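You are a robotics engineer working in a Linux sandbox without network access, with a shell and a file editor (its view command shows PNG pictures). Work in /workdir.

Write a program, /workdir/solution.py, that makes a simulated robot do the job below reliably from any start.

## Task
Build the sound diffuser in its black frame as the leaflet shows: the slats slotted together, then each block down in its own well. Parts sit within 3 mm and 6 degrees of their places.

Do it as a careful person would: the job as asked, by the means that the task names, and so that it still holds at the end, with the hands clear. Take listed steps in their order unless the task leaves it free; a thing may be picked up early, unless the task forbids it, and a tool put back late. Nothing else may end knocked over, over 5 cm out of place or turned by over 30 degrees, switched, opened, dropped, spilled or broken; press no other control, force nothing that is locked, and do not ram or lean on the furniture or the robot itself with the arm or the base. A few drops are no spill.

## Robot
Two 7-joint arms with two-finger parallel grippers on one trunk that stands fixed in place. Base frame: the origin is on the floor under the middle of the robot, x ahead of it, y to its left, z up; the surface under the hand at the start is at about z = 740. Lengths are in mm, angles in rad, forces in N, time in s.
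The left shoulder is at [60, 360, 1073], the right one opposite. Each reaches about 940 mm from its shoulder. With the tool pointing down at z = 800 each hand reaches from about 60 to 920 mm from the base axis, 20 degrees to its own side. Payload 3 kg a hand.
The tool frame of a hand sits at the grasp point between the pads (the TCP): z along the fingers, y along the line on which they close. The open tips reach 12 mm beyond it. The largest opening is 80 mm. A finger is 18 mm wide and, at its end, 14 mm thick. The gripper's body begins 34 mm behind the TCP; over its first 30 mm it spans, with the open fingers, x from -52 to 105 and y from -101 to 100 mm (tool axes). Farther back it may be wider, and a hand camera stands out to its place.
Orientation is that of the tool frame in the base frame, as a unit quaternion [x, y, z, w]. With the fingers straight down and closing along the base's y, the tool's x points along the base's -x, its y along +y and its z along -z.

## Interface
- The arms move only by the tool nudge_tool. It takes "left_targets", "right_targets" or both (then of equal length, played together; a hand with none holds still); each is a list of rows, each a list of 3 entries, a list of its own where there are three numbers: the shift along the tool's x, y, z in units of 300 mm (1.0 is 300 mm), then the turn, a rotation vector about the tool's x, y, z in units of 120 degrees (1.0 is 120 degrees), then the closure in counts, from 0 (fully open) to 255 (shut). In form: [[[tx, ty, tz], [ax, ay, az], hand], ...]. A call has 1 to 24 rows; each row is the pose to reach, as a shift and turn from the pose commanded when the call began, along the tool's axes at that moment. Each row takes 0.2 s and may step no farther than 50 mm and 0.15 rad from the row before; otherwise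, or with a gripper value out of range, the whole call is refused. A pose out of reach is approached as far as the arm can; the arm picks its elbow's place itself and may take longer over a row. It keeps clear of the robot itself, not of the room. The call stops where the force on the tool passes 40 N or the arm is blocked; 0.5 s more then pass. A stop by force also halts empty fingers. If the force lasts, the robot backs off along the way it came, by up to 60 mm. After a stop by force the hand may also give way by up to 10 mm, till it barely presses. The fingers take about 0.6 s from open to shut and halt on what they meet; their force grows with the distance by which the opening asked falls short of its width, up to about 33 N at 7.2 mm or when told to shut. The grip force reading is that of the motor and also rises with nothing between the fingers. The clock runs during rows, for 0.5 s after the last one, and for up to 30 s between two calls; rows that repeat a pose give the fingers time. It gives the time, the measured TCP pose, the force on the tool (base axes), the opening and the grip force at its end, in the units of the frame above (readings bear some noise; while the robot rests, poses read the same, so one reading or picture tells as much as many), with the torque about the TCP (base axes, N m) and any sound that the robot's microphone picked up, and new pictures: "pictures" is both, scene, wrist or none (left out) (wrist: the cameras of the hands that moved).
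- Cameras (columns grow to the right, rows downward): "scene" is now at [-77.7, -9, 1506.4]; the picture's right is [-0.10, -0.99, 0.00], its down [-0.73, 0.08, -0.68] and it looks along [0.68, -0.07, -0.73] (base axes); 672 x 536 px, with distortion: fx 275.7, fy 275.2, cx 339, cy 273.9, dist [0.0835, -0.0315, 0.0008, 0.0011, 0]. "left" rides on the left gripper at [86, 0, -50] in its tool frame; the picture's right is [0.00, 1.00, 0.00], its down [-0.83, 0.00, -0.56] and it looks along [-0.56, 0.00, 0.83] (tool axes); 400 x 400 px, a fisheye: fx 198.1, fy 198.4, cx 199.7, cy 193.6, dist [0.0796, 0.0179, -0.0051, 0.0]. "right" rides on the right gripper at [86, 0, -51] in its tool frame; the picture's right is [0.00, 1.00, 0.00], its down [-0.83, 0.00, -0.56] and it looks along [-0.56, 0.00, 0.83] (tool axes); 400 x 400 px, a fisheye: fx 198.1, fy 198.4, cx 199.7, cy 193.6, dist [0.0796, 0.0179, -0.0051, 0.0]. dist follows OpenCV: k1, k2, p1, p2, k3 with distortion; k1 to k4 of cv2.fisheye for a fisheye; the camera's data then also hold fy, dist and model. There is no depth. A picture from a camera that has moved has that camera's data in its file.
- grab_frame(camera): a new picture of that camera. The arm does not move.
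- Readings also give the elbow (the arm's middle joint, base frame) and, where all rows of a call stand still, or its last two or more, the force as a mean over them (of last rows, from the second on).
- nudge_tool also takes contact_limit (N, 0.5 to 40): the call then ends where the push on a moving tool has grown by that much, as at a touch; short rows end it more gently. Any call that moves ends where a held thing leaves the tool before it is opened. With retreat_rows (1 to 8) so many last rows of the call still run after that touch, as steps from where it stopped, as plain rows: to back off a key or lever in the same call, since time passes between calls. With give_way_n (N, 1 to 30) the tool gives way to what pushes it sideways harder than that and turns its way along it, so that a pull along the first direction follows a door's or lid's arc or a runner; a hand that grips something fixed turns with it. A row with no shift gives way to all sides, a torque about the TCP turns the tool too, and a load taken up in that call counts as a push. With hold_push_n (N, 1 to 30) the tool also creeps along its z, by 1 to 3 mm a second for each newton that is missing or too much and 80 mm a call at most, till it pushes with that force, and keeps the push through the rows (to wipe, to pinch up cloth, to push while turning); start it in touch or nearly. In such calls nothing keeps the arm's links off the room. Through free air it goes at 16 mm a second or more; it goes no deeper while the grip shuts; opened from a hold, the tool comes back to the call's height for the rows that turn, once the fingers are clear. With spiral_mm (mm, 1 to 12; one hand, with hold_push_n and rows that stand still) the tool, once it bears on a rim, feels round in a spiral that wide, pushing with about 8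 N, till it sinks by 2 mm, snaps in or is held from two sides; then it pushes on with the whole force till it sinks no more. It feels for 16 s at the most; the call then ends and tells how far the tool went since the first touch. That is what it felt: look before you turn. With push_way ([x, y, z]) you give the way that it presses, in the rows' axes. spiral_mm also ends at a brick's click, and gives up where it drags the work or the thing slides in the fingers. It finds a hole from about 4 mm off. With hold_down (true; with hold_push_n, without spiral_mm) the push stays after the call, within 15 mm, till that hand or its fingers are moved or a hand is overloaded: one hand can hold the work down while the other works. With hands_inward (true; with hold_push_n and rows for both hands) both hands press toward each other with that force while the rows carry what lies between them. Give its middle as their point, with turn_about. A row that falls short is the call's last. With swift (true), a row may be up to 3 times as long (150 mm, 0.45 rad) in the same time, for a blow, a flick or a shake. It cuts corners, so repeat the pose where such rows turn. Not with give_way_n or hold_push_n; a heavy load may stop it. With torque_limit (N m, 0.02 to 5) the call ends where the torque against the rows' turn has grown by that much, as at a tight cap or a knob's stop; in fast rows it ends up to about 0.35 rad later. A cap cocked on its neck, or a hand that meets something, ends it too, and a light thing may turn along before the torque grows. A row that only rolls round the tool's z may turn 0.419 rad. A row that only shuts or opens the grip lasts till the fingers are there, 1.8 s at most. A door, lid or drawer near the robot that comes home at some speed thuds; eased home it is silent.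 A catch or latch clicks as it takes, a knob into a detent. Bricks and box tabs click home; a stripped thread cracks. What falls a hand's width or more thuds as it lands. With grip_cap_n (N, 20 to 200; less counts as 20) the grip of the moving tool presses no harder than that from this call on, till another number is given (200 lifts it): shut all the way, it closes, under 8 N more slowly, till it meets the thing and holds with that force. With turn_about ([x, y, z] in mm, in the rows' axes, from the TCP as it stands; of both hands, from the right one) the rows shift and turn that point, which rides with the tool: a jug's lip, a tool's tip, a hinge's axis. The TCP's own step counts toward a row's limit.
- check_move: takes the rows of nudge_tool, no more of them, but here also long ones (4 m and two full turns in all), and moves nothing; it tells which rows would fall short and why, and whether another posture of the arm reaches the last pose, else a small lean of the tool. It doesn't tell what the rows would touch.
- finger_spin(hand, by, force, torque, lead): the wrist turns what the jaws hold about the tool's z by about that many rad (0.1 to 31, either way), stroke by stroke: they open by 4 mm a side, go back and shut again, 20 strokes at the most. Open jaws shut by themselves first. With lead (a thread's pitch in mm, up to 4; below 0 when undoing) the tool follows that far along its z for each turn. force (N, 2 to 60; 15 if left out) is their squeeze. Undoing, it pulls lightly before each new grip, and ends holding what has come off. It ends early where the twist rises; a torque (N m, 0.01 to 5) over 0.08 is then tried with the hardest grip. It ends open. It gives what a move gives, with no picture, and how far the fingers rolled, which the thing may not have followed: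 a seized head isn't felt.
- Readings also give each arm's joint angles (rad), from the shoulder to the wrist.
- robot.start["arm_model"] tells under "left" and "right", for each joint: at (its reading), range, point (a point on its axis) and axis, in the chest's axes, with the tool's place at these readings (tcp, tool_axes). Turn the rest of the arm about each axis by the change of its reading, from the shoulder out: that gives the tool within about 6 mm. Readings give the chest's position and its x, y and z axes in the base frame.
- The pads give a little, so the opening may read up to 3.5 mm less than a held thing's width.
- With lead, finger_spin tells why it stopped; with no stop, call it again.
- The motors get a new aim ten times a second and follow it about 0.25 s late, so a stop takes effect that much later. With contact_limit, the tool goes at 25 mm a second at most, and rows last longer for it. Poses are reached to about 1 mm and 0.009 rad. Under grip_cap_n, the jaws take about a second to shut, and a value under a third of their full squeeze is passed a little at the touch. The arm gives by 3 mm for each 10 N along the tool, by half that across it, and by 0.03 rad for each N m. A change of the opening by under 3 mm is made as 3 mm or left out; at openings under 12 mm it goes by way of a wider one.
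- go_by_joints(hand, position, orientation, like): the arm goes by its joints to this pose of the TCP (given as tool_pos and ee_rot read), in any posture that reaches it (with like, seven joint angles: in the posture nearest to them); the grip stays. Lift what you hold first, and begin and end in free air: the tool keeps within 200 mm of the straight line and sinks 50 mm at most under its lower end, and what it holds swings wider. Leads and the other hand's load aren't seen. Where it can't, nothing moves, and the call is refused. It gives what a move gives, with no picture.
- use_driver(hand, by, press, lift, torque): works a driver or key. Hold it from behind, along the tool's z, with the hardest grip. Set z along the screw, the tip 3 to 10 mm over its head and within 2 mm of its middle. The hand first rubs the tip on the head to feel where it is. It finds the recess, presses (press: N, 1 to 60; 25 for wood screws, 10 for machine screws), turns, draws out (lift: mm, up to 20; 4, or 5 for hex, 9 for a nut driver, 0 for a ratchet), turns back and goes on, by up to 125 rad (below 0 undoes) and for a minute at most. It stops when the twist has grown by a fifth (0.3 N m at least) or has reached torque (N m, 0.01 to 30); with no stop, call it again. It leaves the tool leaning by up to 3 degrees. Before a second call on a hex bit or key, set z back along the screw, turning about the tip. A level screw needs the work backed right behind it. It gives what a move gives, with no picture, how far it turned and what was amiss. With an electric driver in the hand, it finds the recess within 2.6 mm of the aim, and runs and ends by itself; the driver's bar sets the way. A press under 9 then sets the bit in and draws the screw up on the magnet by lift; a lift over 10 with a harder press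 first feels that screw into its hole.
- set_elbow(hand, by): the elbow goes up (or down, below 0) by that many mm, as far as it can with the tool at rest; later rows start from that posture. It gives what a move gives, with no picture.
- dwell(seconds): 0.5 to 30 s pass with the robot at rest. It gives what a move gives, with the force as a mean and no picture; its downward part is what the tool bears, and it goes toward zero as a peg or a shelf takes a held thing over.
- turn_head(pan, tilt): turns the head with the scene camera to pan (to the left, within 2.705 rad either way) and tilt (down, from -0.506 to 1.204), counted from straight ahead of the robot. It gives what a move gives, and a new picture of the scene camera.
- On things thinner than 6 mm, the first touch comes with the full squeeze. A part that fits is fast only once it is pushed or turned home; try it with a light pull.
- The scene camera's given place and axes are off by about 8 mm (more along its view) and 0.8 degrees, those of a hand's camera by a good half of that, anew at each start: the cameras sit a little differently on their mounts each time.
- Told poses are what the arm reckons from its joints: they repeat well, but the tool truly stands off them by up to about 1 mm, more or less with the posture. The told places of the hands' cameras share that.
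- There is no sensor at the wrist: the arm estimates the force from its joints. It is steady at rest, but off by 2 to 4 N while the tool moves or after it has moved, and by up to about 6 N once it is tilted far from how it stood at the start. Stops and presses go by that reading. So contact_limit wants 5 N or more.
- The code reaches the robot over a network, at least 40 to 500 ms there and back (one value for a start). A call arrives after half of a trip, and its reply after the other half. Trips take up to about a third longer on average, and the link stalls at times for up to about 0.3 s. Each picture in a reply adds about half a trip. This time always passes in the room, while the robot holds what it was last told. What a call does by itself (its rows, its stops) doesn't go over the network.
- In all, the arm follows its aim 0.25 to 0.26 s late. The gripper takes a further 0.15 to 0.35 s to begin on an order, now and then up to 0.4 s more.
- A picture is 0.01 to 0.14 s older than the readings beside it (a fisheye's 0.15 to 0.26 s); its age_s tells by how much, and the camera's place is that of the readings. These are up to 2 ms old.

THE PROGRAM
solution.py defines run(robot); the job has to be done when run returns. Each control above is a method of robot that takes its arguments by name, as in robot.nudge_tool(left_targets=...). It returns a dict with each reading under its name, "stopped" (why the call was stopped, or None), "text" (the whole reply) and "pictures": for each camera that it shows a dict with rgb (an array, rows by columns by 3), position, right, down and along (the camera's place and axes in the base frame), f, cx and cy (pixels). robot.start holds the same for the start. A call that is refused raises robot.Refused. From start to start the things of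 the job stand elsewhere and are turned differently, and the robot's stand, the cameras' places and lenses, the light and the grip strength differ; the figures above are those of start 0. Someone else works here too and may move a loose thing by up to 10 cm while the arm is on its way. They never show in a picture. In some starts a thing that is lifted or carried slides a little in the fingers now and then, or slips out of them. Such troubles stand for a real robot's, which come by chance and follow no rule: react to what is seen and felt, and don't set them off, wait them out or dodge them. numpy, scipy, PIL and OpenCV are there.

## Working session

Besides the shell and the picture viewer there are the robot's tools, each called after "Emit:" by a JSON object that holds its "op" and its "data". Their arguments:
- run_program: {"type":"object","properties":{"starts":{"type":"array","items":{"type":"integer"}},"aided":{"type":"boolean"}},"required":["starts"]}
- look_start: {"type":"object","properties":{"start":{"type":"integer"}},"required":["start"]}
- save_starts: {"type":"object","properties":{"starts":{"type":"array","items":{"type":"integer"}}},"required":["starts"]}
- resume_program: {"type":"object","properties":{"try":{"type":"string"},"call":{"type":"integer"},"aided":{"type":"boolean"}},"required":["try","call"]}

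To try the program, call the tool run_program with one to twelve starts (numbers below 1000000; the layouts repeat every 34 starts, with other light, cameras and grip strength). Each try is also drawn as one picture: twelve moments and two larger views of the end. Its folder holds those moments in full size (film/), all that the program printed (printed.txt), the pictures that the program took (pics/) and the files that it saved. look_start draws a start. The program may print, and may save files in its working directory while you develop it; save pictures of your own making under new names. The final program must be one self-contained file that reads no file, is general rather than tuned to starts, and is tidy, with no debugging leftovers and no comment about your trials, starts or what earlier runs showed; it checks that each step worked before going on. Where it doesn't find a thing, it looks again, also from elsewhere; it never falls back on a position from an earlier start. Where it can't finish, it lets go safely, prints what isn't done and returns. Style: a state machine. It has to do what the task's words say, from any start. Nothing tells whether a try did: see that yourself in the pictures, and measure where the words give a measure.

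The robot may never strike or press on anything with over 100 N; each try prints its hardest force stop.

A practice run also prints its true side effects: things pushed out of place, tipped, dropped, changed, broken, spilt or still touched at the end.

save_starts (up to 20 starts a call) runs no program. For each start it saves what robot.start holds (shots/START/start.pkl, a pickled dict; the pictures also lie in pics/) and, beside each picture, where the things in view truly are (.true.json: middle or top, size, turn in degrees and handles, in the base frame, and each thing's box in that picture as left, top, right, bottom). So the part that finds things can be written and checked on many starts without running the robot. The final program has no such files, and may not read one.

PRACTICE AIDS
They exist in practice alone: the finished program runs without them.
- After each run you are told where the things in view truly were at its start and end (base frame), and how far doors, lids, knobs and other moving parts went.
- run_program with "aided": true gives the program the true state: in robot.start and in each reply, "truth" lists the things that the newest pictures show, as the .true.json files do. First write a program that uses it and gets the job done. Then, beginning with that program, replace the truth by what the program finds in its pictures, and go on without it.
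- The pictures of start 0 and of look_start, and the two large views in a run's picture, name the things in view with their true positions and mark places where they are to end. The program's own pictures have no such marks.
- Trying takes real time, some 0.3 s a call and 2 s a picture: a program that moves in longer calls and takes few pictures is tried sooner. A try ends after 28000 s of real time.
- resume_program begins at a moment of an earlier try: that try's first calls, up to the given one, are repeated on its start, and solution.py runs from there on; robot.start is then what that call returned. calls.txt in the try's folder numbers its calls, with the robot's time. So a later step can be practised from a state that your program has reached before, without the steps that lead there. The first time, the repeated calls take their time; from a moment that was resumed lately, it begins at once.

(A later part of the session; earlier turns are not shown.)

Emit:
{"op": "run_program", "data": {"starts": [110,111,112,113,114,115,116,117,118,119,120,121]}}

```text
start 110: the program ran to its end; ended at 978 s after 417 calls; force stops 0; side effects: none; picture: runs/029_start110/film.png
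truly, at the start (base frame, mm): long slat middle [784.0, 255.0, 758.0], turned -90.0 degrees; long slat middle [820.0, 255.0, 758.0], turned -90.0 degrees; short slat middle [640.0, 255.0, 758.0], turned -90.0 degrees; short slat middle [676.0, 255.0, 758.0], turned -90.0 degrees; short slat middle [712.0, 255.0, 758.0], turned -90.0 degrees; short slat middle [748.0, 255.0, 758.0], turned -90.0 degrees; white wooden block middle [655.0, -375.0, 766.0], turned -90.0 degrees; white wooden block middle [514.0, -180.0, 762.0], turned -166.0 degrees; white wooden block middle [509.0, -245.0, 762.0], turned -114.0 degrees; white wooden block middle [725.0, -375.0, 766.0], turned -90.0 degrees; orange wooden block middle [725.0, -305.0, 776.0], turned -90.0 degrees; orange wooden block middle [725.0, -235.0, 776.0], turned -90.0 degrees; orange wooden block middle [795.0, -375.0, 776.0], turned -90.0 degrees; orange wooden block middle [795.0, -305.0, 776.0], turned -90.0 degrees; green wooden block middle [795.0, -235.0, 786.0], turned -90.0 degrees; green wooden block middle [865.0, -375.0, 786.0], turned -90.0 degrees
truly, at the end (base frame, mm): long slat middle [732.0, -40.0, 772.0], turned -90.0 degrees; short slat middle [710.0, 28.0, 772.0], turned 0.0 degrees; short slat middle [710.0, -17.0, 772.0], turned 180.0 degrees; short slat middle [709.0, -62.0, 772.0], turned 0.0 degrees; short slat middle [710.0, -107.0, 772.0], turned 0.0 degrees; white wooden block middle [754.0, 6.0, 780.0], turned -90.0 degrees; white wooden block middle [664.0, 51.0, 780.0], turned -180.0 degrees; white wooden block middle [709.0, -129.0, 780.0], turned -90.0 degrees; white wooden block middle [664.0, -40.0, 780.0], turned -90.0 degrees; orange wooden block middle [754.0,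 -85.0, 790.0], turned -90.0 degrees; orange wooden block middle [709.0, 50.0, 790.0], turned -90.0 degrees; orange wooden block middle [664.0, 6.0, 790.0], turned -90.0 degrees; orange wooden block middle [664.0, -129.0, 790.0], turned -90.0 degrees; green wooden block middle [755.0, 51.0, 800.0], turned -90.0 degrees; green wooden block middle [754.0, -130.0, 800.0], turned -90.0 degrees; green wooden block middle [709.0, -84.0, 800.0], turned -90.0 degrees
Trouble: the white block is not where it was.
The diffuser is built.

start 111: the program ran to its end; ended at 897 s after 376 calls; force stops 0; side effects: none; picture: runs/029_start111/film.png
truly, at the start (base frame, mm): long slat middle [684.0, 255.0, 758.0], turned -90.0 degrees; long slat middle [720.0, 255.0, 758.0], turned -90.0 degrees; short slat middle [540.0, 255.0, 758.0], turned -90.0 degrees; short slat middle [576.0, 255.0, 758.0], turned -90.0 degrees; short slat middle [612.0, 255.0, 758.0], turned -90.0 degrees; short slat middle [648.0, 255.0, 758.0], turned -90.0 degrees; white wooden block middle [565.0, -381.0, 766.0], turned -89.0 degrees; white wooden block middle [411.0, -226.0, 762.0], turned 142.0 degrees; white wooden block middle [577.0, -278.0, 766.0], turned -23.0 degrees; white wooden block middle [635.0, -380.0, 766.0], turned -89.0 degrees; orange wooden block middle [635.0, -310.0, 776.0], turned -89.0 degrees; orange wooden block middle [634.0, -240.0, 776.0], turned -89.0 degrees; orange wooden block middle [705.0, -379.0, 776.0], turned -89.0 degrees; orange wooden block middle [705.0, -309.0, 776.0], turned -89.0 degrees; green wooden block middle [704.0, -239.0, 786.0], turned -89.0 degrees; green wooden block middle [775.0, -379.0, 786.0], turned -89.0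 degrees
truly, at the end (base frame, mm): long slat middle [632.0, -40.0, 772.0], turned -90.0 degrees; long slat middle [588.0, -40.0, 772.0], turned -90.0 degrees; short slat middle [610.0, 28.0, 772.0], turned 0.0 degrees; short slat middle [610.0, -18.0, 772.0], turned -180.0 degrees; short slat middle [610.0, -62.0, 772.0], turned 0.0 degrees; short slat middle [610.0, -107.0, 772.0], turned 0.0 degrees; white wooden block middle [655.0, 5.0, 780.0], turned -90.0 degrees; white wooden block middle [564.0, 50.0, 780.0], turned -180.0 degrees; white wooden block middle [610.0, -130.0, 780.0], turned 0.0 degrees; white wooden block middle [564.0, -41.0, 780.0], turned -90.0 degrees; orange wooden block middle [654.0, -85.0, 790.0], turned -90.0 degrees; orange wooden block middle [610.0, 50.0, 790.0], turned -90.0 degrees; orange wooden block middle [566.0, 5.0, 790.0], turned -90.0 degrees; orange wooden block middle [566.0, -131.0, 790.0], turned -90.0 degrees; green wooden block middle [655.0, 50.0, 800.0], turned -90.0 degrees; green wooden block middle [655.0, -129.0, 800.0], turned -90.0 degrees
The diffuser is built.

start 112: the program ran to its end; ended at 1019 s after 375 calls; force stops 0; side effects: none; picture: runs/029_start112/film.png
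truly, at the start (base frame, mm): long slat middle [784.0, 205.0, 758.0], turned -90.0 degrees; long slat middle [820.0, 205.0, 758.0], turned -90.0 degrees; short slat middle [640.0, 205.0, 758.0], turned -90.0 degrees; short slat middle [676.0, 205.0, 758.0], turned -90.0 degrees; short slat middle [712.0, 205.0, 758.0], turned -90.0 degrees; short slat middle [748.0, 205.0, 758.0], turned -90.0 degrees; white wooden block middle [655.0, -425.0, 766.0], turned -90.0 degrees; white wooden block middle [559.0, -281.0, 762.0], turned 113.0 degrees; white wooden block middle [484.0, -292.0, 762.0], turned -59.0 degrees; white wooden block middle [725.0, -425.0, 766.0], turned -90.0 degrees; orange wooden block middle [725.0, -355.0, 776.0], turned -90.0 degrees; orange wooden block middle [725.0, -285.0, 776.0], turned -90.0 degrees; orange wooden block middle [795.0, -425.0, 776.0], turned -90.0 degrees; orange wooden block middle [795.0, -355.0, 776.0], turned -90.0 degrees; green wooden block middle [795.0, -285.0, 786.0], turned -90.0 degrees; green wooden block middle [865.0, -425.0, 786.0], turned -90.0 degrees
truly, at the end (base frame, mm): long slat middle [733.0, -90.0, 772.0], turned -90.0 degrees; short slat middle [711.0, -22.0, 772.0], turned 0.0 degrees; short slat middle [711.0, -67.0, 772.0], turned 180.0 degrees; short slat middle [711.0, -112.0, 772.0], turned 0.0 degrees; short slat middle [710.0, -157.0, 772.0], turned -180.0 degrees; white wooden block middle [756.0, -46.0, 780.0], turned -90.0 degrees; white wooden block middle [710.0, -180.0, 780.0], turned 90.0 degrees; white wooden block middle [666.0, 1.0, 780.0], turned -90.0 degrees; white wooden block middle [665.0, -90.0, 780.0], turned -90.0 degrees; orange wooden block middle [755.0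, -135.0, 790.0], turned -90.0 degrees; orange wooden block middle [710.0, 0.0, 790.0], turned -91.0 degrees; orange wooden block middle [665.0, -44.0, 790.0], turned -91.0 degrees; orange wooden block middle [665.0, -180.0, 790.0], turned -91.0 degrees; green wooden block middle [755.0, 1.0, 800.0], turned -90.0 degrees; green wooden block middle [710.0, -134.0, 800.0], turned -90.0 degrees; green wooden block middle [755.0, -180.0, 800.0], turned -90.0 degrees
The diffuser is built.

start 113: the program ran to its end; ended at 926 s after 381 calls; force stops 0; side effects: none; picture: runs/029_start113/film.png
truly, at the start (base frame, mm): long slat middle [684.0, 305.0, 758.0], turned -90.0 degrees; long slat middle [720.0, 305.0, 758.0], turned -90.0 degrees; short slat middle [540.0, 305.0, 758.0], turned -90.0 degrees; short slat middle [576.0, 305.0, 758.0], turned -90.0 degrees; short slat middle [612.0, 305.0, 758.0], turned -90.0 degrees; short slat middle [648.0, 305.0, 758.0], turned -90.0 degrees; white wooden block middle [555.0, -325.0, 766.0], turned -90.0 degrees; white wooden block middle [400.0, -119.0, 762.0], turned -106.0 degrees; white wooden block middle [469.0, -204.0, 762.0], turned 94.0 degrees; white wooden block middle [625.0, -325.0, 766.0], turned -90.0 degrees; orange wooden block middle [625.0, -255.0, 776.0], turned -90.0 degrees; orange wooden block middle [625.0, -185.0, 776.0], turned -90.0 degrees; orange wooden block middle [695.0, -325.0, 776.0], turned -90.0 degrees; orange wooden block middle [695.0, -255.0, 776.0], turned -90.0 degrees; green wooden block middle [695.0, -185.0, 786.0], turned -90.0 degrees; green wooden block middle [765.0, -325.0, 786.0], turned -90.0 degrees
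truly, at the end (base frame, mm): long slat middle [633.0, 10.0, 772.0], turned -90.0 degrees; long slat middle [588.0, 10.0, 772.0], turned -90.0 degrees; short slat middle [610.0, 78.0, 772.0], turned 0.0 degrees; short slat middle [610.0, 32.0, 772.0], turned -180.0 degrees; short slat middle [610.0, -12.0, 772.0], turned -180.0 degrees; short slat middle [611.0, -57.0, 772.0], turned 0.0 degrees; white wooden block middle [655.0, 55.0, 780.0], turned -90.0 degrees; white wooden block middle [565.0, 101.0, 780.0], turned -90.0 degrees; white wooden block middle [611.0, -79.0, 780.0], turned 90.0 degrees; white wooden block middle [565.0, 11.0, 780.0], turned -90.0 degrees; orange wooden block middle [656.0, -35.0, 790.0], turned -90.0 degrees; orange wooden block middle [610.0, 101.0, 790.0], turned -90.0 degrees; orange wooden block middle [566.0, 56.0, 790.0], turned -90.0 degrees; orange wooden block middle [566.0, -80.0, 790.0], turned -90.0 degrees; green wooden block middle [654.0, 101.0, 800.0], turned -90.0 degrees; green wooden block middle [656.0, -80.0, 800.0], turned -90.0 degrees
The diffuser is built.

start 114: the program ran to its end; ended at 894 s after 392 calls; force stops 0; side effects: none; picture: runs/029_start114/film.png
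truly, at the start (base frame, mm): long slat middle [684.0, 155.0, 758.0], turned -90.0 degrees; long slat middle [720.0, 155.0, 758.0], turned -90.0 degrees; short slat middle [540.0, 155.0, 758.0], turned -90.0 degrees; short slat middle [576.0, 155.0, 758.0], turned -90.0 degrees; short slat middle [612.0, 155.0, 758.0], turned -90.0 degrees; short slat middle [648.0, 155.0, 758.0], turned -90.0 degrees; white wooden block middle [556.0, -470.0, 766.0], turned -88.0 degrees; white wooden block middle [477.0, -298.0, 762.0], turned -136.0 degrees; white wooden block middle [403.0, -400.0, 762.0], turned -42.0 degrees; white wooden block middle [626.0, -467.0, 766.0], turned -88.0 degrees; orange wooden block middle [624.0, -397.0, 776.0], turned -88.0 degrees; orange wooden block middle [622.0, -327.0, 776.0], turned -88.0 degrees; orange wooden block middle [696.0, -465.0, 776.0], turned -88.0 degrees; orange wooden block middle [694.0, -395.0, 776.0], turned -88.0 degrees; green wooden block middle [692.0, -325.0, 786.0], turned -88.0 degrees; green wooden block middle [766.0, -463.0, 786.0], turned -88.0 degrees
truly, at the end (base frame, mm): long slat middle [633.0, -140.0, 772.0], turned -90.0 degrees; short slat middle [610.0, -73.0, 772.0], turned 0.0 degrees; short slat middle [610.0, -117.0, 772.0], turned -180.0 degrees; short slat middle [610.0, -162.0, 772.0], turned -180.0 degrees; short slat middle [610.0, -207.0, 772.0], turned -180.0 degrees; white wooden block middle [655.0, -94.0, 780.0], turned -90.0 degrees; white wooden block middle [564.0, -50.0, 780.0], turned -180.0 degrees; white wooden block middle [610.0, -230.0, 780.0], turned 0.0 degrees; white wooden block middle [565.0, -140.0, 780.0], turned -90.0 degrees; orange wooden block middle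 [655.0, -185.0, 790.0], turned -90.0 degrees; orange wooden block middle [610.0, -50.0, 790.0], turned -91.0 degrees; orange wooden block middle [564.0, -95.0, 790.0], turned -90.0 degrees; orange wooden block middle [565.0, -230.0, 790.0], turned -90.0 degrees; green wooden block middle [655.0, -50.0, 800.0], turned -90.0 degrees; green wooden block middle [610.0, -184.0, 800.0], turned -90.0 degrees; green wooden block middle [655.0, -230.0, 800.0], turned -90.0 degrees
The diffuser is built.

start 115: the program ran to its end; ended at 928 s after 370 calls; force stops 0; side effects: none; picture: runs/029_start115/film.png
truly, at the start (base frame, mm): long slat middle [684.0, 305.0, 758.0], turned -90.0 degrees; long slat middle [720.0, 305.0, 758.0], turned -90.0 degrees; short slat middle [540.0, 305.0, 758.0], turned -90.0 degrees; short slat middle [576.0, 305.0, 758.0], turned -90.0 degrees; short slat middle [612.0, 305.0, 758.0], turned -90.0 degrees; short slat middle [648.0, 305.0, 758.0], turned -90.0 degrees; white wooden block middle [559.0, -352.0, 766.0], turned -85.0 degrees; white wooden block middle [422.0, -167.0, 762.0], turned 69.0 degrees; white wooden block middle [561.0, -215.0, 766.0], turned 108.0 degrees; white wooden block middle [629.0, -347.0, 766.0], turned -85.0 degrees; orange wooden block middle [623.0, -277.0, 776.0], turned -85.0 degrees; orange wooden block middle [617.0, -207.0, 776.0], turned -85.0 degrees; orange wooden block middle [699.0, -341.0, 776.0], turned -85.0 degrees; orange wooden block middle [693.0, -271.0, 776.0], turned -85.0 degrees; green wooden block middle [687.0, -201.0, 786.0], turned -85.0 degrees; green wooden block middle [768.0, -335.0, 786.0], turned -85.0 degrees
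truly, at the end (base frame, mm): long slat middle [633.0, 10.0, 772.0], turned -90.0 degrees; long slat middle [588.0, 10.0, 772.0], turned -90.0 degrees; short slat middle [610.0, 78.0, 772.0], turned 0.0 degrees; short slat middle [610.0, 33.0, 772.0], turned 0.0 degrees; short slat middle [610.0, -13.0, 772.0], turned 0.0 degrees; short slat middle [610.0, -57.0, 772.0], turned 0.0 degrees; white wooden block middle [656.0, 55.0, 780.0], turned -90.0 degrees; white wooden block middle [565.0, 100.0, 780.0], turned 90.0 degrees; white wooden block middle [610.0, -81.0, 780.0], turned 90.0 degrees; white wooden block middle [565.0, 9.0, 780.0], turned -90.0 degrees; orange wooden block middle [654.0, -35.0, 790.0], turned -90.0 degrees; orange wooden block middle [610.0, 101.0, 790.0], turned -90.0 degrees; orange wooden block middle [565.0, 55.0, 790.0], turned -90.0 degrees; orange wooden block middle [565.0, -80.0, 790.0], turned -90.0 degrees; green wooden block middle [656.0, 100.0, 800.0], turned -90.0 degrees; green wooden block middle [656.0, -80.0, 800.0], turned -90.0 degrees
The diffuser is built.

start 116: the program ran to its end; ended at 1328 s after 504 calls; force stops 0; side effects: none; picture: runs/029_start116/film.png
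truly, at the start (base frame, mm): long slat middle [734.0, 205.0, 758.0], turned -90.0 degrees; long slat middle [770.0, 205.0, 758.0], turned -90.0 degrees; short slat middle [590.0, 205.0, 758.0], turned -90.0 degrees; short slat middle [626.0, 205.0, 758.0], turned -90.0 degrees; short slat middle [662.0, 205.0, 758.0], turned -90.0 degrees; short slat middle [698.0, 205.0, 758.0], turned -90.0 degrees; white wooden block middle [614.0, -427.0, 766.0], turned -90.0 degrees; white wooden block middle [616.0, -303.0, 766.0], turned -142.0 degrees; white wooden block middle [505.0, -347.0, 762.0], turned 120.0 degrees; white wooden block middle [684.0, -428.0, 766.0], turned -90.0 degrees; orange wooden block middle [684.0, -358.0, 776.0], turned -90.0 degrees; orange wooden block middle [685.0, -288.0, 776.0], turned -90.0 degrees; orange wooden block middle [754.0, -429.0, 776.0], turned -90.0 degrees; orange wooden block middle [754.0, -359.0, 776.0], turned -90.0 degrees; green wooden block middle [755.0, -289.0, 786.0], turned -90.0 degrees; green wooden block middle [824.0, -429.0, 786.0], turned -90.0 degrees
truly, at the end (base frame, mm): long slat middle [684.0, -91.0, 772.0], turned -90.0 degrees; short slat middle [662.0, -23.0, 772.0], turned 0.0 degrees; short slat middle [662.0, -68.0, 772.0], turned 0.0 degrees; short slat middle [662.0, -113.0, 772.0], turned 0.0 degrees; short slat middle [662.0, -158.0, 772.0], turned 0.0 degrees; white wooden block middle [707.0, -47.0, 780.0], turned -90.0 degrees; white wooden block middle [616.0, -1.0, 780.0], turned -180.0 degrees; white wooden block middle [661.0, -181.0, 780.0], turned 90.0 degrees; white wooden block middle [617.0, -92.0, 780.0], turned -90.0 degrees; orange wooden block middle [706.0,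 -136.0, 790.0], turned -90.0 degrees; orange wooden block middle [661.0, -1.0, 790.0], turned -90.0 degrees; orange wooden block middle [617.0, -46.0, 790.0], turned -90.0 degrees; orange wooden block middle [616.0, -181.0, 790.0], turned -90.0 degrees; green wooden block middle [707.0, 0.0, 800.0], turned -90.0 degrees; green wooden block middle [661.0, -135.0, 800.0], turned -90.0 degrees; green wooden block middle [707.0, -181.0, 800.0], turned -90.0 degrees
Trouble: the fingers have missed the white block.
Trouble: the part has slipped from the fingers.
The diffuser is built.

start 117: the program ran to its end; ended at 1129 s after 471 calls; force stops 0; side effects: none; picture: runs/029_start117/film.png
truly, at the start (base frame, mm): long slat middle [734.0, 305.0, 758.0], turned -90.0 degrees; long slat middle [770.0, 305.0, 758.0], turned -90.0 degrees; short slat middle [590.0, 305.0, 758.0], turned -90.0 degrees; short slat middle [626.0, 305.0, 758.0], turned -90.0 degrees; short slat middle [662.0, 305.0, 758.0], turned -90.0 degrees; short slat middle [698.0, 305.0, 758.0], turned -90.0 degrees; white wooden block middle [613.0, -351.0, 766.0], turned -91.0 degrees; white wooden block middle [446.0, -168.0, 762.0], turned -137.0 degrees; white wooden block middle [520.0, -128.0, 762.0], turned -133.0 degrees; white wooden block middle [683.0, -352.0, 766.0], turned -91.0 degrees; orange wooden block middle [683.0, -282.0, 776.0], turned -91.0 degrees; orange wooden block middle [684.0, -212.0, 776.0], turned -91.0 degrees; orange wooden block middle [753.0, -353.0, 776.0], turned -91.0 degrees; orange wooden block middle [753.0, -283.0, 776.0], turned -91.0 degrees; green wooden block middle [754.0, -213.0, 786.0], turned -91.0 degrees; green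 wooden block middle [823.0, -354.0, 786.0], turned -91.0 degrees
truly, at the end (base frame, mm): long slat middle [683.0, 11.0, 772.0], turned -90.0 degrees; long slat middle [638.0, 10.0, 772.0], turned -90.0 degrees; short slat middle [660.0, 78.0, 772.0], turned 0.0 degrees; short slat middle [660.0, 33.0, 772.0], turned -180.0 degrees; short slat middle [660.0, -12.0, 772.0], turned 180.0 degrees; short slat middle [660.0, -57.0, 772.0], turned -180.0 degrees; white wooden block middle [705.0, 56.0, 780.0], turned -90.0 degrees; white wooden block middle [615.0, 10.0, 780.0], turned 0.0 degrees; white wooden block middle [660.0, -80.0, 780.0], turned -90.0 degrees; white wooden block middle [616.0, 101.0, 780.0], turned -90.0 degrees; orange wooden block middle [705.0, -34.0, 790.0], turned -90.0 degrees; orange wooden block middle [660.0, 101.0, 790.0], turned -90.0 degrees; orange wooden block middle [616.0, 56.0, 790.0], turned -90.0 degrees; orange wooden block middle [615.0, -80.0, 790.0], turned -90.0 degrees; green wooden block middle [705.0, 101.0, 800.0], turned -90.0 degrees; green wooden block middle [706.0, -80.0, 800.0], turned -90.0 degrees
Trouble: the part has slipped from the fingers.
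Trouble: the fingers have missed the white block.
Trouble: the part has slipped from the fingers.
Trouble: the white block is not where it was set down.
The diffuser is built.

start 118: the program ran to its end; ended at 941 s after 369 calls; force stops 0; side effects: none; picture: runs/029_start118/film.png
truly, at the start (base frame, mm): long slat middle [684.0, 205.0, 758.0], turned -90.0 degrees; long slat middle [720.0, 205.0, 758.0], turned -90.0 degrees; short slat middle [540.0, 205.0, 758.0], turned -90.0 degrees; short slat middle [576.0, 205.0, 758.0], turned -90.0 degrees; short slat middle [612.0, 205.0, 758.0], turned -90.0 degrees; short slat middle [648.0, 205.0, 758.0], turned -90.0 degrees; white wooden block middle [561.0, -417.0, 766.0], turned -91.0 degrees; white wooden block middle [553.0, -317.0, 766.0], turned 37.0 degrees; white wooden block middle [474.0, -250.0, 762.0], turned -42.0 degrees; white wooden block middle [631.0, -418.0, 766.0], turned -91.0 degrees; orange wooden block middle [632.0, -348.0, 776.0], turned -91.0 degrees; orange wooden block middle [633.0, -278.0, 776.0], turned -91.0 degrees; orange wooden block middle [700.0, -419.0, 776.0], turned -91.0 degrees; orange wooden block middle [701.0, -349.0, 776.0], turned -91.0 degrees; green wooden block middle [703.0, -279.0, 786.0], turned -91.0 degrees; green wooden block middle [770.0, -420.0, 786.0], turned -91.0 degrees
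truly, at the end (base frame, mm): long slat middle [630.0, -91.0, 772.0], turned -90.0 degrees; short slat middle [608.0, -23.0, 772.0], turned 0.0 degrees; short slat middle [608.0, -68.0, 772.0], turned 0.0 degrees; short slat middle [608.0, -113.0, 772.0], turned 180.0 degrees; short slat middle [607.0, -158.0, 772.0], turned 0.0 degrees; white wooden block middle [654.0, -46.0, 780.0], turned -90.0 degrees; white wooden block middle [607.0, -181.0, 780.0], turned 0.0 degrees; white wooden block middle [563.0, -1.0, 780.0], turned 0.0 degrees; white wooden block middle [562.0, -91.0, 780.0], turned -90.0 degrees; orange wooden block middle [652.0, -136.0, 790.0], turned -91.0 degrees; orange wooden block middle [608.0, -1.0, 790.0], turned -90.0 degrees; orange wooden block middle [563.0, -45.0, 790.0], turned -90.0 degrees; orange wooden block middle [562.0, -181.0, 790.0], turned -90.0 degrees; green wooden block middle [653.0, 0.0, 800.0], turned -90.0 degrees; green wooden block middle [652.0, -181.0, 800.0], turned -90.0 degrees; green wooden block middle [607.0, -135.0, 800.0], turned -90.0 degrees
The diffuser is built.

start 119: the program ran to its end; ended at 915 s after 379 calls; force stops 0; side effects: none; picture: runs/029_start119/film.png
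truly, at the start (base frame, mm): long slat middle [734.0, 205.0, 758.0], turned -90.0 degrees; long slat middle [770.0, 205.0, 758.0], turned -90.0 degrees; short slat middle [590.0, 205.0, 758.0], turned -90.0 degrees; short slat middle [626.0, 205.0, 758.0], turned -90.0 degrees; short slat middle [662.0, 205.0, 758.0], turned -90.0 degrees; short slat middle [698.0, 205.0, 758.0], turned -90.0 degrees; white wooden block middle [605.0, -425.0, 766.0], turned -90.0 degrees; white wooden block middle [479.0, -261.0, 762.0], turned 46.0 degrees; white wooden block middle [508.0, -361.0, 762.0], turned 98.0 degrees; white wooden block middle [675.0, -425.0, 766.0], turned -90.0 degrees; orange wooden block middle [675.0, -355.0, 776.0], turned -90.0 degrees; orange wooden block middle [675.0, -285.0, 776.0], turned -90.0 degrees; orange wooden block middle [745.0, -425.0, 776.0], turned -90.0 degrees; orange wooden block middle [745.0, -355.0, 776.0], turned -90.0 degrees; green wooden block middle [745.0, -285.0, 786.0], turned -90.0 degrees; green wooden block middle [815.0, -425.0, 786.0], turned -90.0 degrees
truly, at the end (base frame, mm): long slat middle [682.0, -90.0, 772.0], turned -90.0 degrees; short slat middle [660.0, -22.0, 772.0], turned 0.0 degrees; short slat middle [660.0, -67.0, 772.0], turned 0.0 degrees; short slat middle [660.0, -112.0, 772.0], turned 0.0 degrees; short slat middle [660.0, -157.0, 772.0], turned 0.0 degrees; white wooden block middle [659.0, -179.0, 780.0], turned -90.0 degrees; white wooden block middle [614.0, 0.0, 780.0], turned 90.0 degrees; white wooden block middle [705.0, -45.0, 780.0], turned 90.0 degrees; white wooden block middle [614.0, -91.0, 780.0], turned -90.0 degrees; orange wooden block middle [704.0, -135.0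, 790.0], turned -90.0 degrees; orange wooden block middle [659.0, 0.0, 790.0], turned -90.0 degrees; orange wooden block middle [614.0, -45.0, 790.0], turned -90.0 degrees; orange wooden block middle [614.0, -180.0, 790.0], turned -90.0 degrees; green wooden block middle [704.0, 1.0, 800.0], turned -90.0 degrees; green wooden block middle [705.0, -180.0, 800.0], turned -90.0 degrees; green wooden block middle [659.0, -134.0, 800.0], turned -90.0 degrees
The diffuser is built.

start 120: the program ran to its end; ended at 847 s after 377 calls; force stops 0; side effects: none; picture: runs/029_start120/film.png
truly, at the start (base frame, mm): long slat middle [684.0, 205.0, 758.0], turned -90.0 degrees; long slat middle [720.0, 205.0, 758.0], turned -90.0 degrees; short slat middle [540.0, 205.0, 758.0], turned -90.0 degrees; short slat middle [576.0, 205.0, 758.0], turned -90.0 degrees; short slat middle [612.0, 205.0, 758.0], turned -90.0 degrees; short slat middle [648.0, 205.0, 758.0], turned -90.0 degrees; white wooden block middle [555.0, -425.0, 766.0], turned -90.0 degrees; white wooden block middle [417.0, -335.0, 762.0], turned 128.0 degrees; white wooden block middle [561.0, -272.0, 766.0], turned -163.0 degrees; white wooden block middle [625.0, -425.0, 766.0], turned -90.0 degrees; orange wooden block middle [625.0, -355.0, 776.0], turned -90.0 degrees; orange wooden block middle [625.0, -285.0, 776.0], turned -90.0 degrees; orange wooden block middle [695.0, -425.0, 776.0], turned -90.0 degrees; orange wooden block middle [695.0, -355.0, 776.0], turned -90.0 degrees; green wooden block middle [695.0, -285.0, 786.0], turned -90.0 degrees; green wooden block middle [765.0, -425.0, 786.0], turned -90.0 degrees
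truly, at the end (base frame, mm): long slat middle [633.0, -90.0, 772.0], turned -90.0 degrees; short slat middle [610.0, -22.0, 772.0], turned 180.0 degrees; short slat middle [610.0, -68.0, 772.0], turned 180.0 degrees; short slat middle [610.0, -113.0, 772.0], turned 180.0 degrees; short slat middle [610.0, -157.0, 772.0], turned 0.0 degrees; white wooden block middle [655.0, -45.0, 780.0], turned -90.0 degrees; white wooden block middle [565.0, 1.0, 780.0], turned 90.0 degrees; white wooden block middle [610.0, -180.0, 780.0], turned 180.0 degrees; white wooden block middle [565.0, -91.0, 780.0], turned -90.0 degrees; orange wooden block middle [655.0, -135.0, 790.0], turned -90.0 degrees; orange wooden block middle [609.0, 0.0, 790.0], turned -90.0 degrees; orange wooden block middle [565.0, -45.0, 790.0], turned -90.0 degrees; orange wooden block middle [565.0, -180.0, 790.0], turned -90.0 degrees; green wooden block middle [654.0, 0.0, 800.0], turned -90.0 degrees; green wooden block middle [656.0, -180.0, 800.0], turned -90.0 degrees; green wooden block middle [610.0, -135.0, 800.0], turned -90.0 degrees
The diffuser is built.

start 121: the program ran to its end; ended at 943 s after 385 calls; force stops 0; side effects: none; picture: runs/029_start121/film.png
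truly, at the start (base frame, mm): long slat middle [734.0, 255.0, 758.0], turned -90.0 degrees; long slat middle [770.0, 255.0, 758.0], turned -90.0 degrees; short slat middle [590.0, 255.0, 758.0], turned -90.0 degrees; short slat middle [626.0, 255.0, 758.0], turned -90.0 degrees; short slat middle [662.0, 255.0, 758.0], turned -90.0 degrees; short slat middle [698.0, 255.0, 758.0], turned -90.0 degrees; white wooden block middle [616.0, -365.0, 766.0], turned -89.0 degrees; white wooden block middle [426.0, -206.0, 762.0], turned -88.0 degrees; white wooden block middle [623.0, -299.0, 766.0], turned -177.0 degrees; white wooden block middle [686.0, -364.0, 766.0], turned -89.0 degrees; orange wooden block middle [684.0, -294.0, 776.0], turned -89.0 degrees; orange wooden block middle [683.0, -224.0, 776.0], turned -89.0 degrees; orange wooden block middle [756.0, -362.0, 776.0], turned -89.0 degrees; orange wooden block middle [754.0, -292.0, 776.0], turned -89.0 degrees; green wooden block middle [753.0, -222.0, 786.0], turned -89.0 degrees; green wooden block middle [826.0, -361.0, 786.0], turned -89.0 degrees
truly, at the end (base frame, mm): long slat middle [682.0, -40.0, 772.0], turned -90.0 degrees; short slat middle [660.0, 27.0, 772.0], turned 0.0 degrees; short slat middle [660.0, -18.0, 772.0], turned 0.0 degrees; short slat middle [660.0, -63.0, 772.0], turned 0.0 degrees; short slat middle [660.0, -108.0, 772.0], turned 0.0 degrees; white wooden block middle [704.0, 4.0, 780.0], turned -90.0 degrees; white wooden block middle [660.0, -131.0, 780.0], turned -90.0 degrees; white wooden block middle [614.0, 49.0, 780.0], turned 180.0 degrees; white wooden block middle [614.0, -41.0, 780.0], turned -90.0 degrees; orange wooden block middle [704.0, -85.0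, 790.0], turned -90.0 degrees; orange wooden block middle [659.0, 49.0, 790.0], turned -90.0 degrees; orange wooden block middle [614.0, 5.0, 790.0], turned -90.0 degrees; orange wooden block middle [614.0, -131.0, 790.0], turned -90.0 degrees; green wooden block middle [704.0, 50.0, 800.0], turned -90.0 degrees; green wooden block middle [660.0, -85.0, 800.0], turned -90.0 degrees; green wooden block middle [704.0, -131.0, 800.0], turned -90.0 degrees
The diffuser is built.
```

```bash
cd /workdir; for s in 118 116; do awk '/^==/{printf "\n%s ", substr($0,4,22)} /^   frame/{gsub(/[\[\]]/," "); printf "(%s %s) ", $3,$4} /touch (14|22|9|12) /{s=$0; sub(/.*F /,"",s); sub(/ T.*/,"",s); printf "%s%s ", ($3=="STOP"?"!":""), s}' runs/029_start$s/log.txt | head -12 | cut -c1-200; done; python3 tmp/ins.py 029 | cut -c1-150
```

```text
(607.8 -90.6) (596. -200.8) (609.5 -91.) 
left aside brown block 
left long slat, row 1  (609.3 -91.1) (609.4 -91.3) [-4.4, 2.0, 1.5] [-3.5, 3.6, 8.0] (609.8 -91.) 
left long slat, row 2  (609.9 -90.8) (609.5 -91.3) [-2.2, -0.8, 0.5] [-3.9, 1.4, 10.8] (609.9 -91.) 
left short slat, colum (610.5 -91.) (609.9 -91.1) [-0.5, -1.5, -1.7] [-2.9, 0.5, 7.2] (609.7 -91.3) 
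left short slat, colum (610. -91.5) (610.1 -91.2) [0.2, -3.7, -0.6] [-2.2, 0.3, 7.5] (608.5 -91.3) 
left short slat, colum (608.9 -91.) (608.3 -91.) [0.5, -3.3, 0.8] [-4.2, 2.6, 8.9] (608.4 -91.3) 
left short slat, colum (608.9 -91.8) (608.6 -91.5) [-0.9, -2.4, 0.3] [-4.4, 2.1, 9.3] (607.5 -91.7) 
right white block, row (607.9 -90.1) (607.9 -90.2) [0.4, -0.4, 0.4] [-2.3, -2.5, 7.8] (607.9 -90.) 
right white block, row (607.7 -90.7) (607.8 -90.3) [1.1, -1.0, 0.3] [-3.9, -1.2, 9.7] (607.6 -90.6) 
right white block, row (607.9 -90.8) (607.8 -90.3) [1.0, 1.6, -0.4] [0.0, 2.0, 9.0] (608. -90.5) 
right white block, row (608.1 -90.6) (608.1 -90.7) [0.7, 3.1, 1.2] [-0.8, 1.6, 8.2] (608.1 -90.7) 
(664.9 -92.3) (664.8 -191.4) (659.7 -89.4) 
left aside brown block 
left long slat, row 1  (659.9 -89.3) (659.7 -89.4) [-4.9, 4.4, 2.1] [-3.4, 3.7, 8.3] (660.4 -89.8) 
left long slat, row 2  (660.3 -89.8) (660. -89.9) [-1.8, 3.8, 4.1] ![0.3, 1.3, 1.5] (660.2 -89.6) (660.1 -89.7) [-2.5, 2.5, 2.6] [-5.7, 7.4, 19.6] (660.2 -89.8) (660.2 -89.8) [-1.7, 1.0, 3.1] [-5.3, 5
left short slat, colum (661.1 -91.) (660.8 -90.7) [0.1, 1.7, 0.3] [-3.3, 2.9, 9.2] (661. -90.9) 
left short slat, colum (660.8 -90.9) (660.8 -90.9) [-0.2, 0.9, 1.2] [-4.4, 6.0, 11.0] (660.9 -91.1) 
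left short slat, colum (660.8 -91.) (660.9 -91.) [-0.8, 1.4, 0.0] [-3.2, 3.9, 9.1] (660.8 -90.8) 
left short slat, colum (661. -90.9) (660.6 -91.) [-0.4, 1.6, 1.5] [-3.0, 4.1, 10.8] (660.7 -91.1) 
right white block, row (661.5 -90.7) (661.5 -90.3) [-0.5, 0.2, 1.3] [-1.9, 0.7, 8.5] (661.8 -90.) 
right white block, row (660.8 -90.2) 
right white block, row (661.1 -90.7) (661.2 -90.7) [0.0, -0.3, 0.0] [-3.8, -0.1, 6.1] (661.2 -90.6) 
right white block, row (662.1 -90.3) (662.2 -90.5) [0.6, 1.1, 1.6] [-2.6, -0.9, 7.0] (661.9 -90.4) 
white 52 lag pct [-0.6  0.2  1.1 20.8]
   grip mark [0.68 0.73 0.79] sd [0.95 0.38 1.42 0.05 1.34 0.03] mean [-1.02  0.02  0.   -0.02  0.22  0.01]
    ('029_start110', '#200', True, 8.4, 1.4, 13.4, [0.78, 0.1, 1.0, -1.2, -0.1, 2.0, 0.1], '')
    ('029_start113', '#165', False, 0.4, 3.5, 2.9, [0.7, -4.1, -0.2, -1.2, -0.0, 8.1, 0.0], '   touch 12 STOP short of end [-0.  -0.3  7.9] F [0.1, 4.
    ('029_start114', '#149', True, 20.0, -0.3, 25.0, [0.82, -1.0, 0.0, -0.8, -0.1, -1.0, 0.0], '')
    ('029_start119', '#182', True, 20.8, -0.2, 25.8, [0.82, -2.1, -0.5, 0.8, 0.0, -0.3, 0.0], '')
    ('029_start120', '#197', True, 20.8, 0.3, 25.8, [0.78, -1.6, -0.5, 0.2, 0.0, -0.2, 0.0], '')
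    ('029_start121', '#200', False, 0.1, -0.1, 3.0, [0.8, -0.7, 0.0, 0.5, -0.0, 0.3, -0.0], '   touch 12 STOP short of end [ 0.7 -0.2  8. ] F [0.4, 0.
orange 48 lag pct [-0.8  0.   0.5  1. ]
   grip mark [0.64 0.67 0.82] sd [0.58 0.27 1.45 0.07 0.45 0.  ] mean [-0.71 -0.02 -0.18 -0.01  0.26  0.  ]
green 42 lag pct [-0.6  0.2  8.8 17.5]
   grip mark [0.75 0.79 0.87] sd [0.9  0.29 0.81 0.1  0.5  0.02] mean [ 0.09  0.11 -0.88 -0.06 -0.   -0.  ]
    ('029_start113', '#296', True, 8.8, -2.1, 13.8, [0.84, 0.1, 0.1, -0.4, -0.1, -0.2, 0.0], '')
    ('029_start116', '#356', True, 8.4, 0.8, 13.4, [0.75, 0.4, 0.4, -1.3, -0.2, 0.1, -0.0], '')
    ('029_start116', '#380', True, 9.2, 0.5, 14.2, [0.79, 1.5, 0.6, -2.4, -0.1, -0.8, 0.0], '')
    ('029_start116', '#388', True, 9.4, 1.1, 14.4, [0.79, 1.5, 0.6, -2.4, -0.1, -0.8, 0.0], '')
    ('029_start116', '#396', True, 10.9, 1.1, 15.9, [0.79, 1.5, 0.6, -2.4, -0.1, -0.8, 0.0], '')
    ('029_start117', '#401', True, 22.1, 2.1, 27.2, [0.87, -0.4, 0.5, 0.0, -0.1, -0.4, 0.0], '')
brown 39 lag pct [-1.   0.   1.1 19.6]
   grip mark [0.67 0.71 0.83] sd [1.02 0.64 1.98 0.21 1.26 0.04] mean [ 0.27  0.09 -0.14  0.08 -0.35 -0.  ]
    ('029_start110', '#374', True, 20.1, 0.9, 25.1, [0.81, 1.0, -0.4, 1.6, -0.1, -1.6, 0.0], '')
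    ('029_start110', '#382', True, 18.7, -0.3, 23.7, [0.81, 1.0, -0.4, 1.6, -0.1, -1.6, 0.0], '')
    ('029_start111', '#331', False, 1.7, 4.5, 0.4, [0.83, -1.2, -0.7, -1.0, -0.1, 0.7, 0.0], '   touch 12 free short of end [ 0.6 -0.   4.9] F [-0.4, 
    ('029_start121', '#362', False, 1.3, 3.3, 6.7, [0.67, 3.3, -0.6, 6.8, 0.2, -5.1, -0.0], '   touch 12 STOP short of end [ 0.3  0.  11.2] F [0.9, 1.
```

View /workdir/runs/029_start118/film.png

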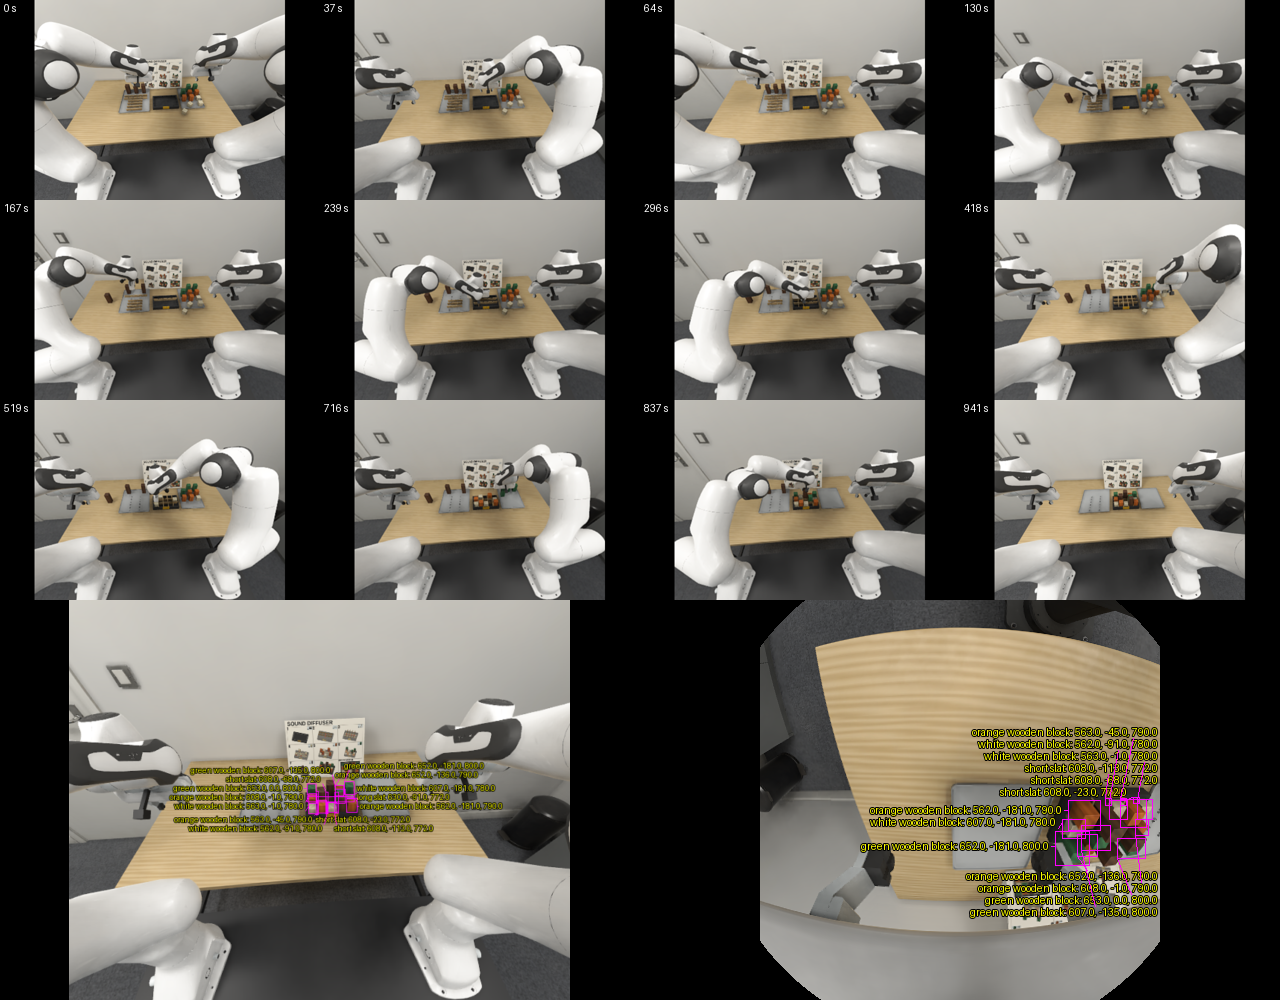

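```bash
cd /workdir; ls runs/029_start118 runs/029_start118/film; python3 -c "
from PIL import Image; import glob
for f in sorted(glob.glob('runs/029_start118/film/*.png'))[-3:]: print(f, Image.open(f).size)"
```

```text
runs/029_start118:
calls.pkl
calls.txt
film
film.png
log.txt
pics
printed.txt
snaps.pkl
solution.py

runs/029_start118/film:
00_0s.png
01_37s.png
02_64s.png
03_130s.png
04_167s.png
05_239s.png
06_296s.png
07_418s.png
08_519s.png
09_716s.png
10_837s.png
11_941s.png
runs/029_start118/film/09_716s.png (640, 400)
runs/029_start118/film/10_837s.png (640, 400)
runs/029_start118/film/11_941s.png (640, 400)
```

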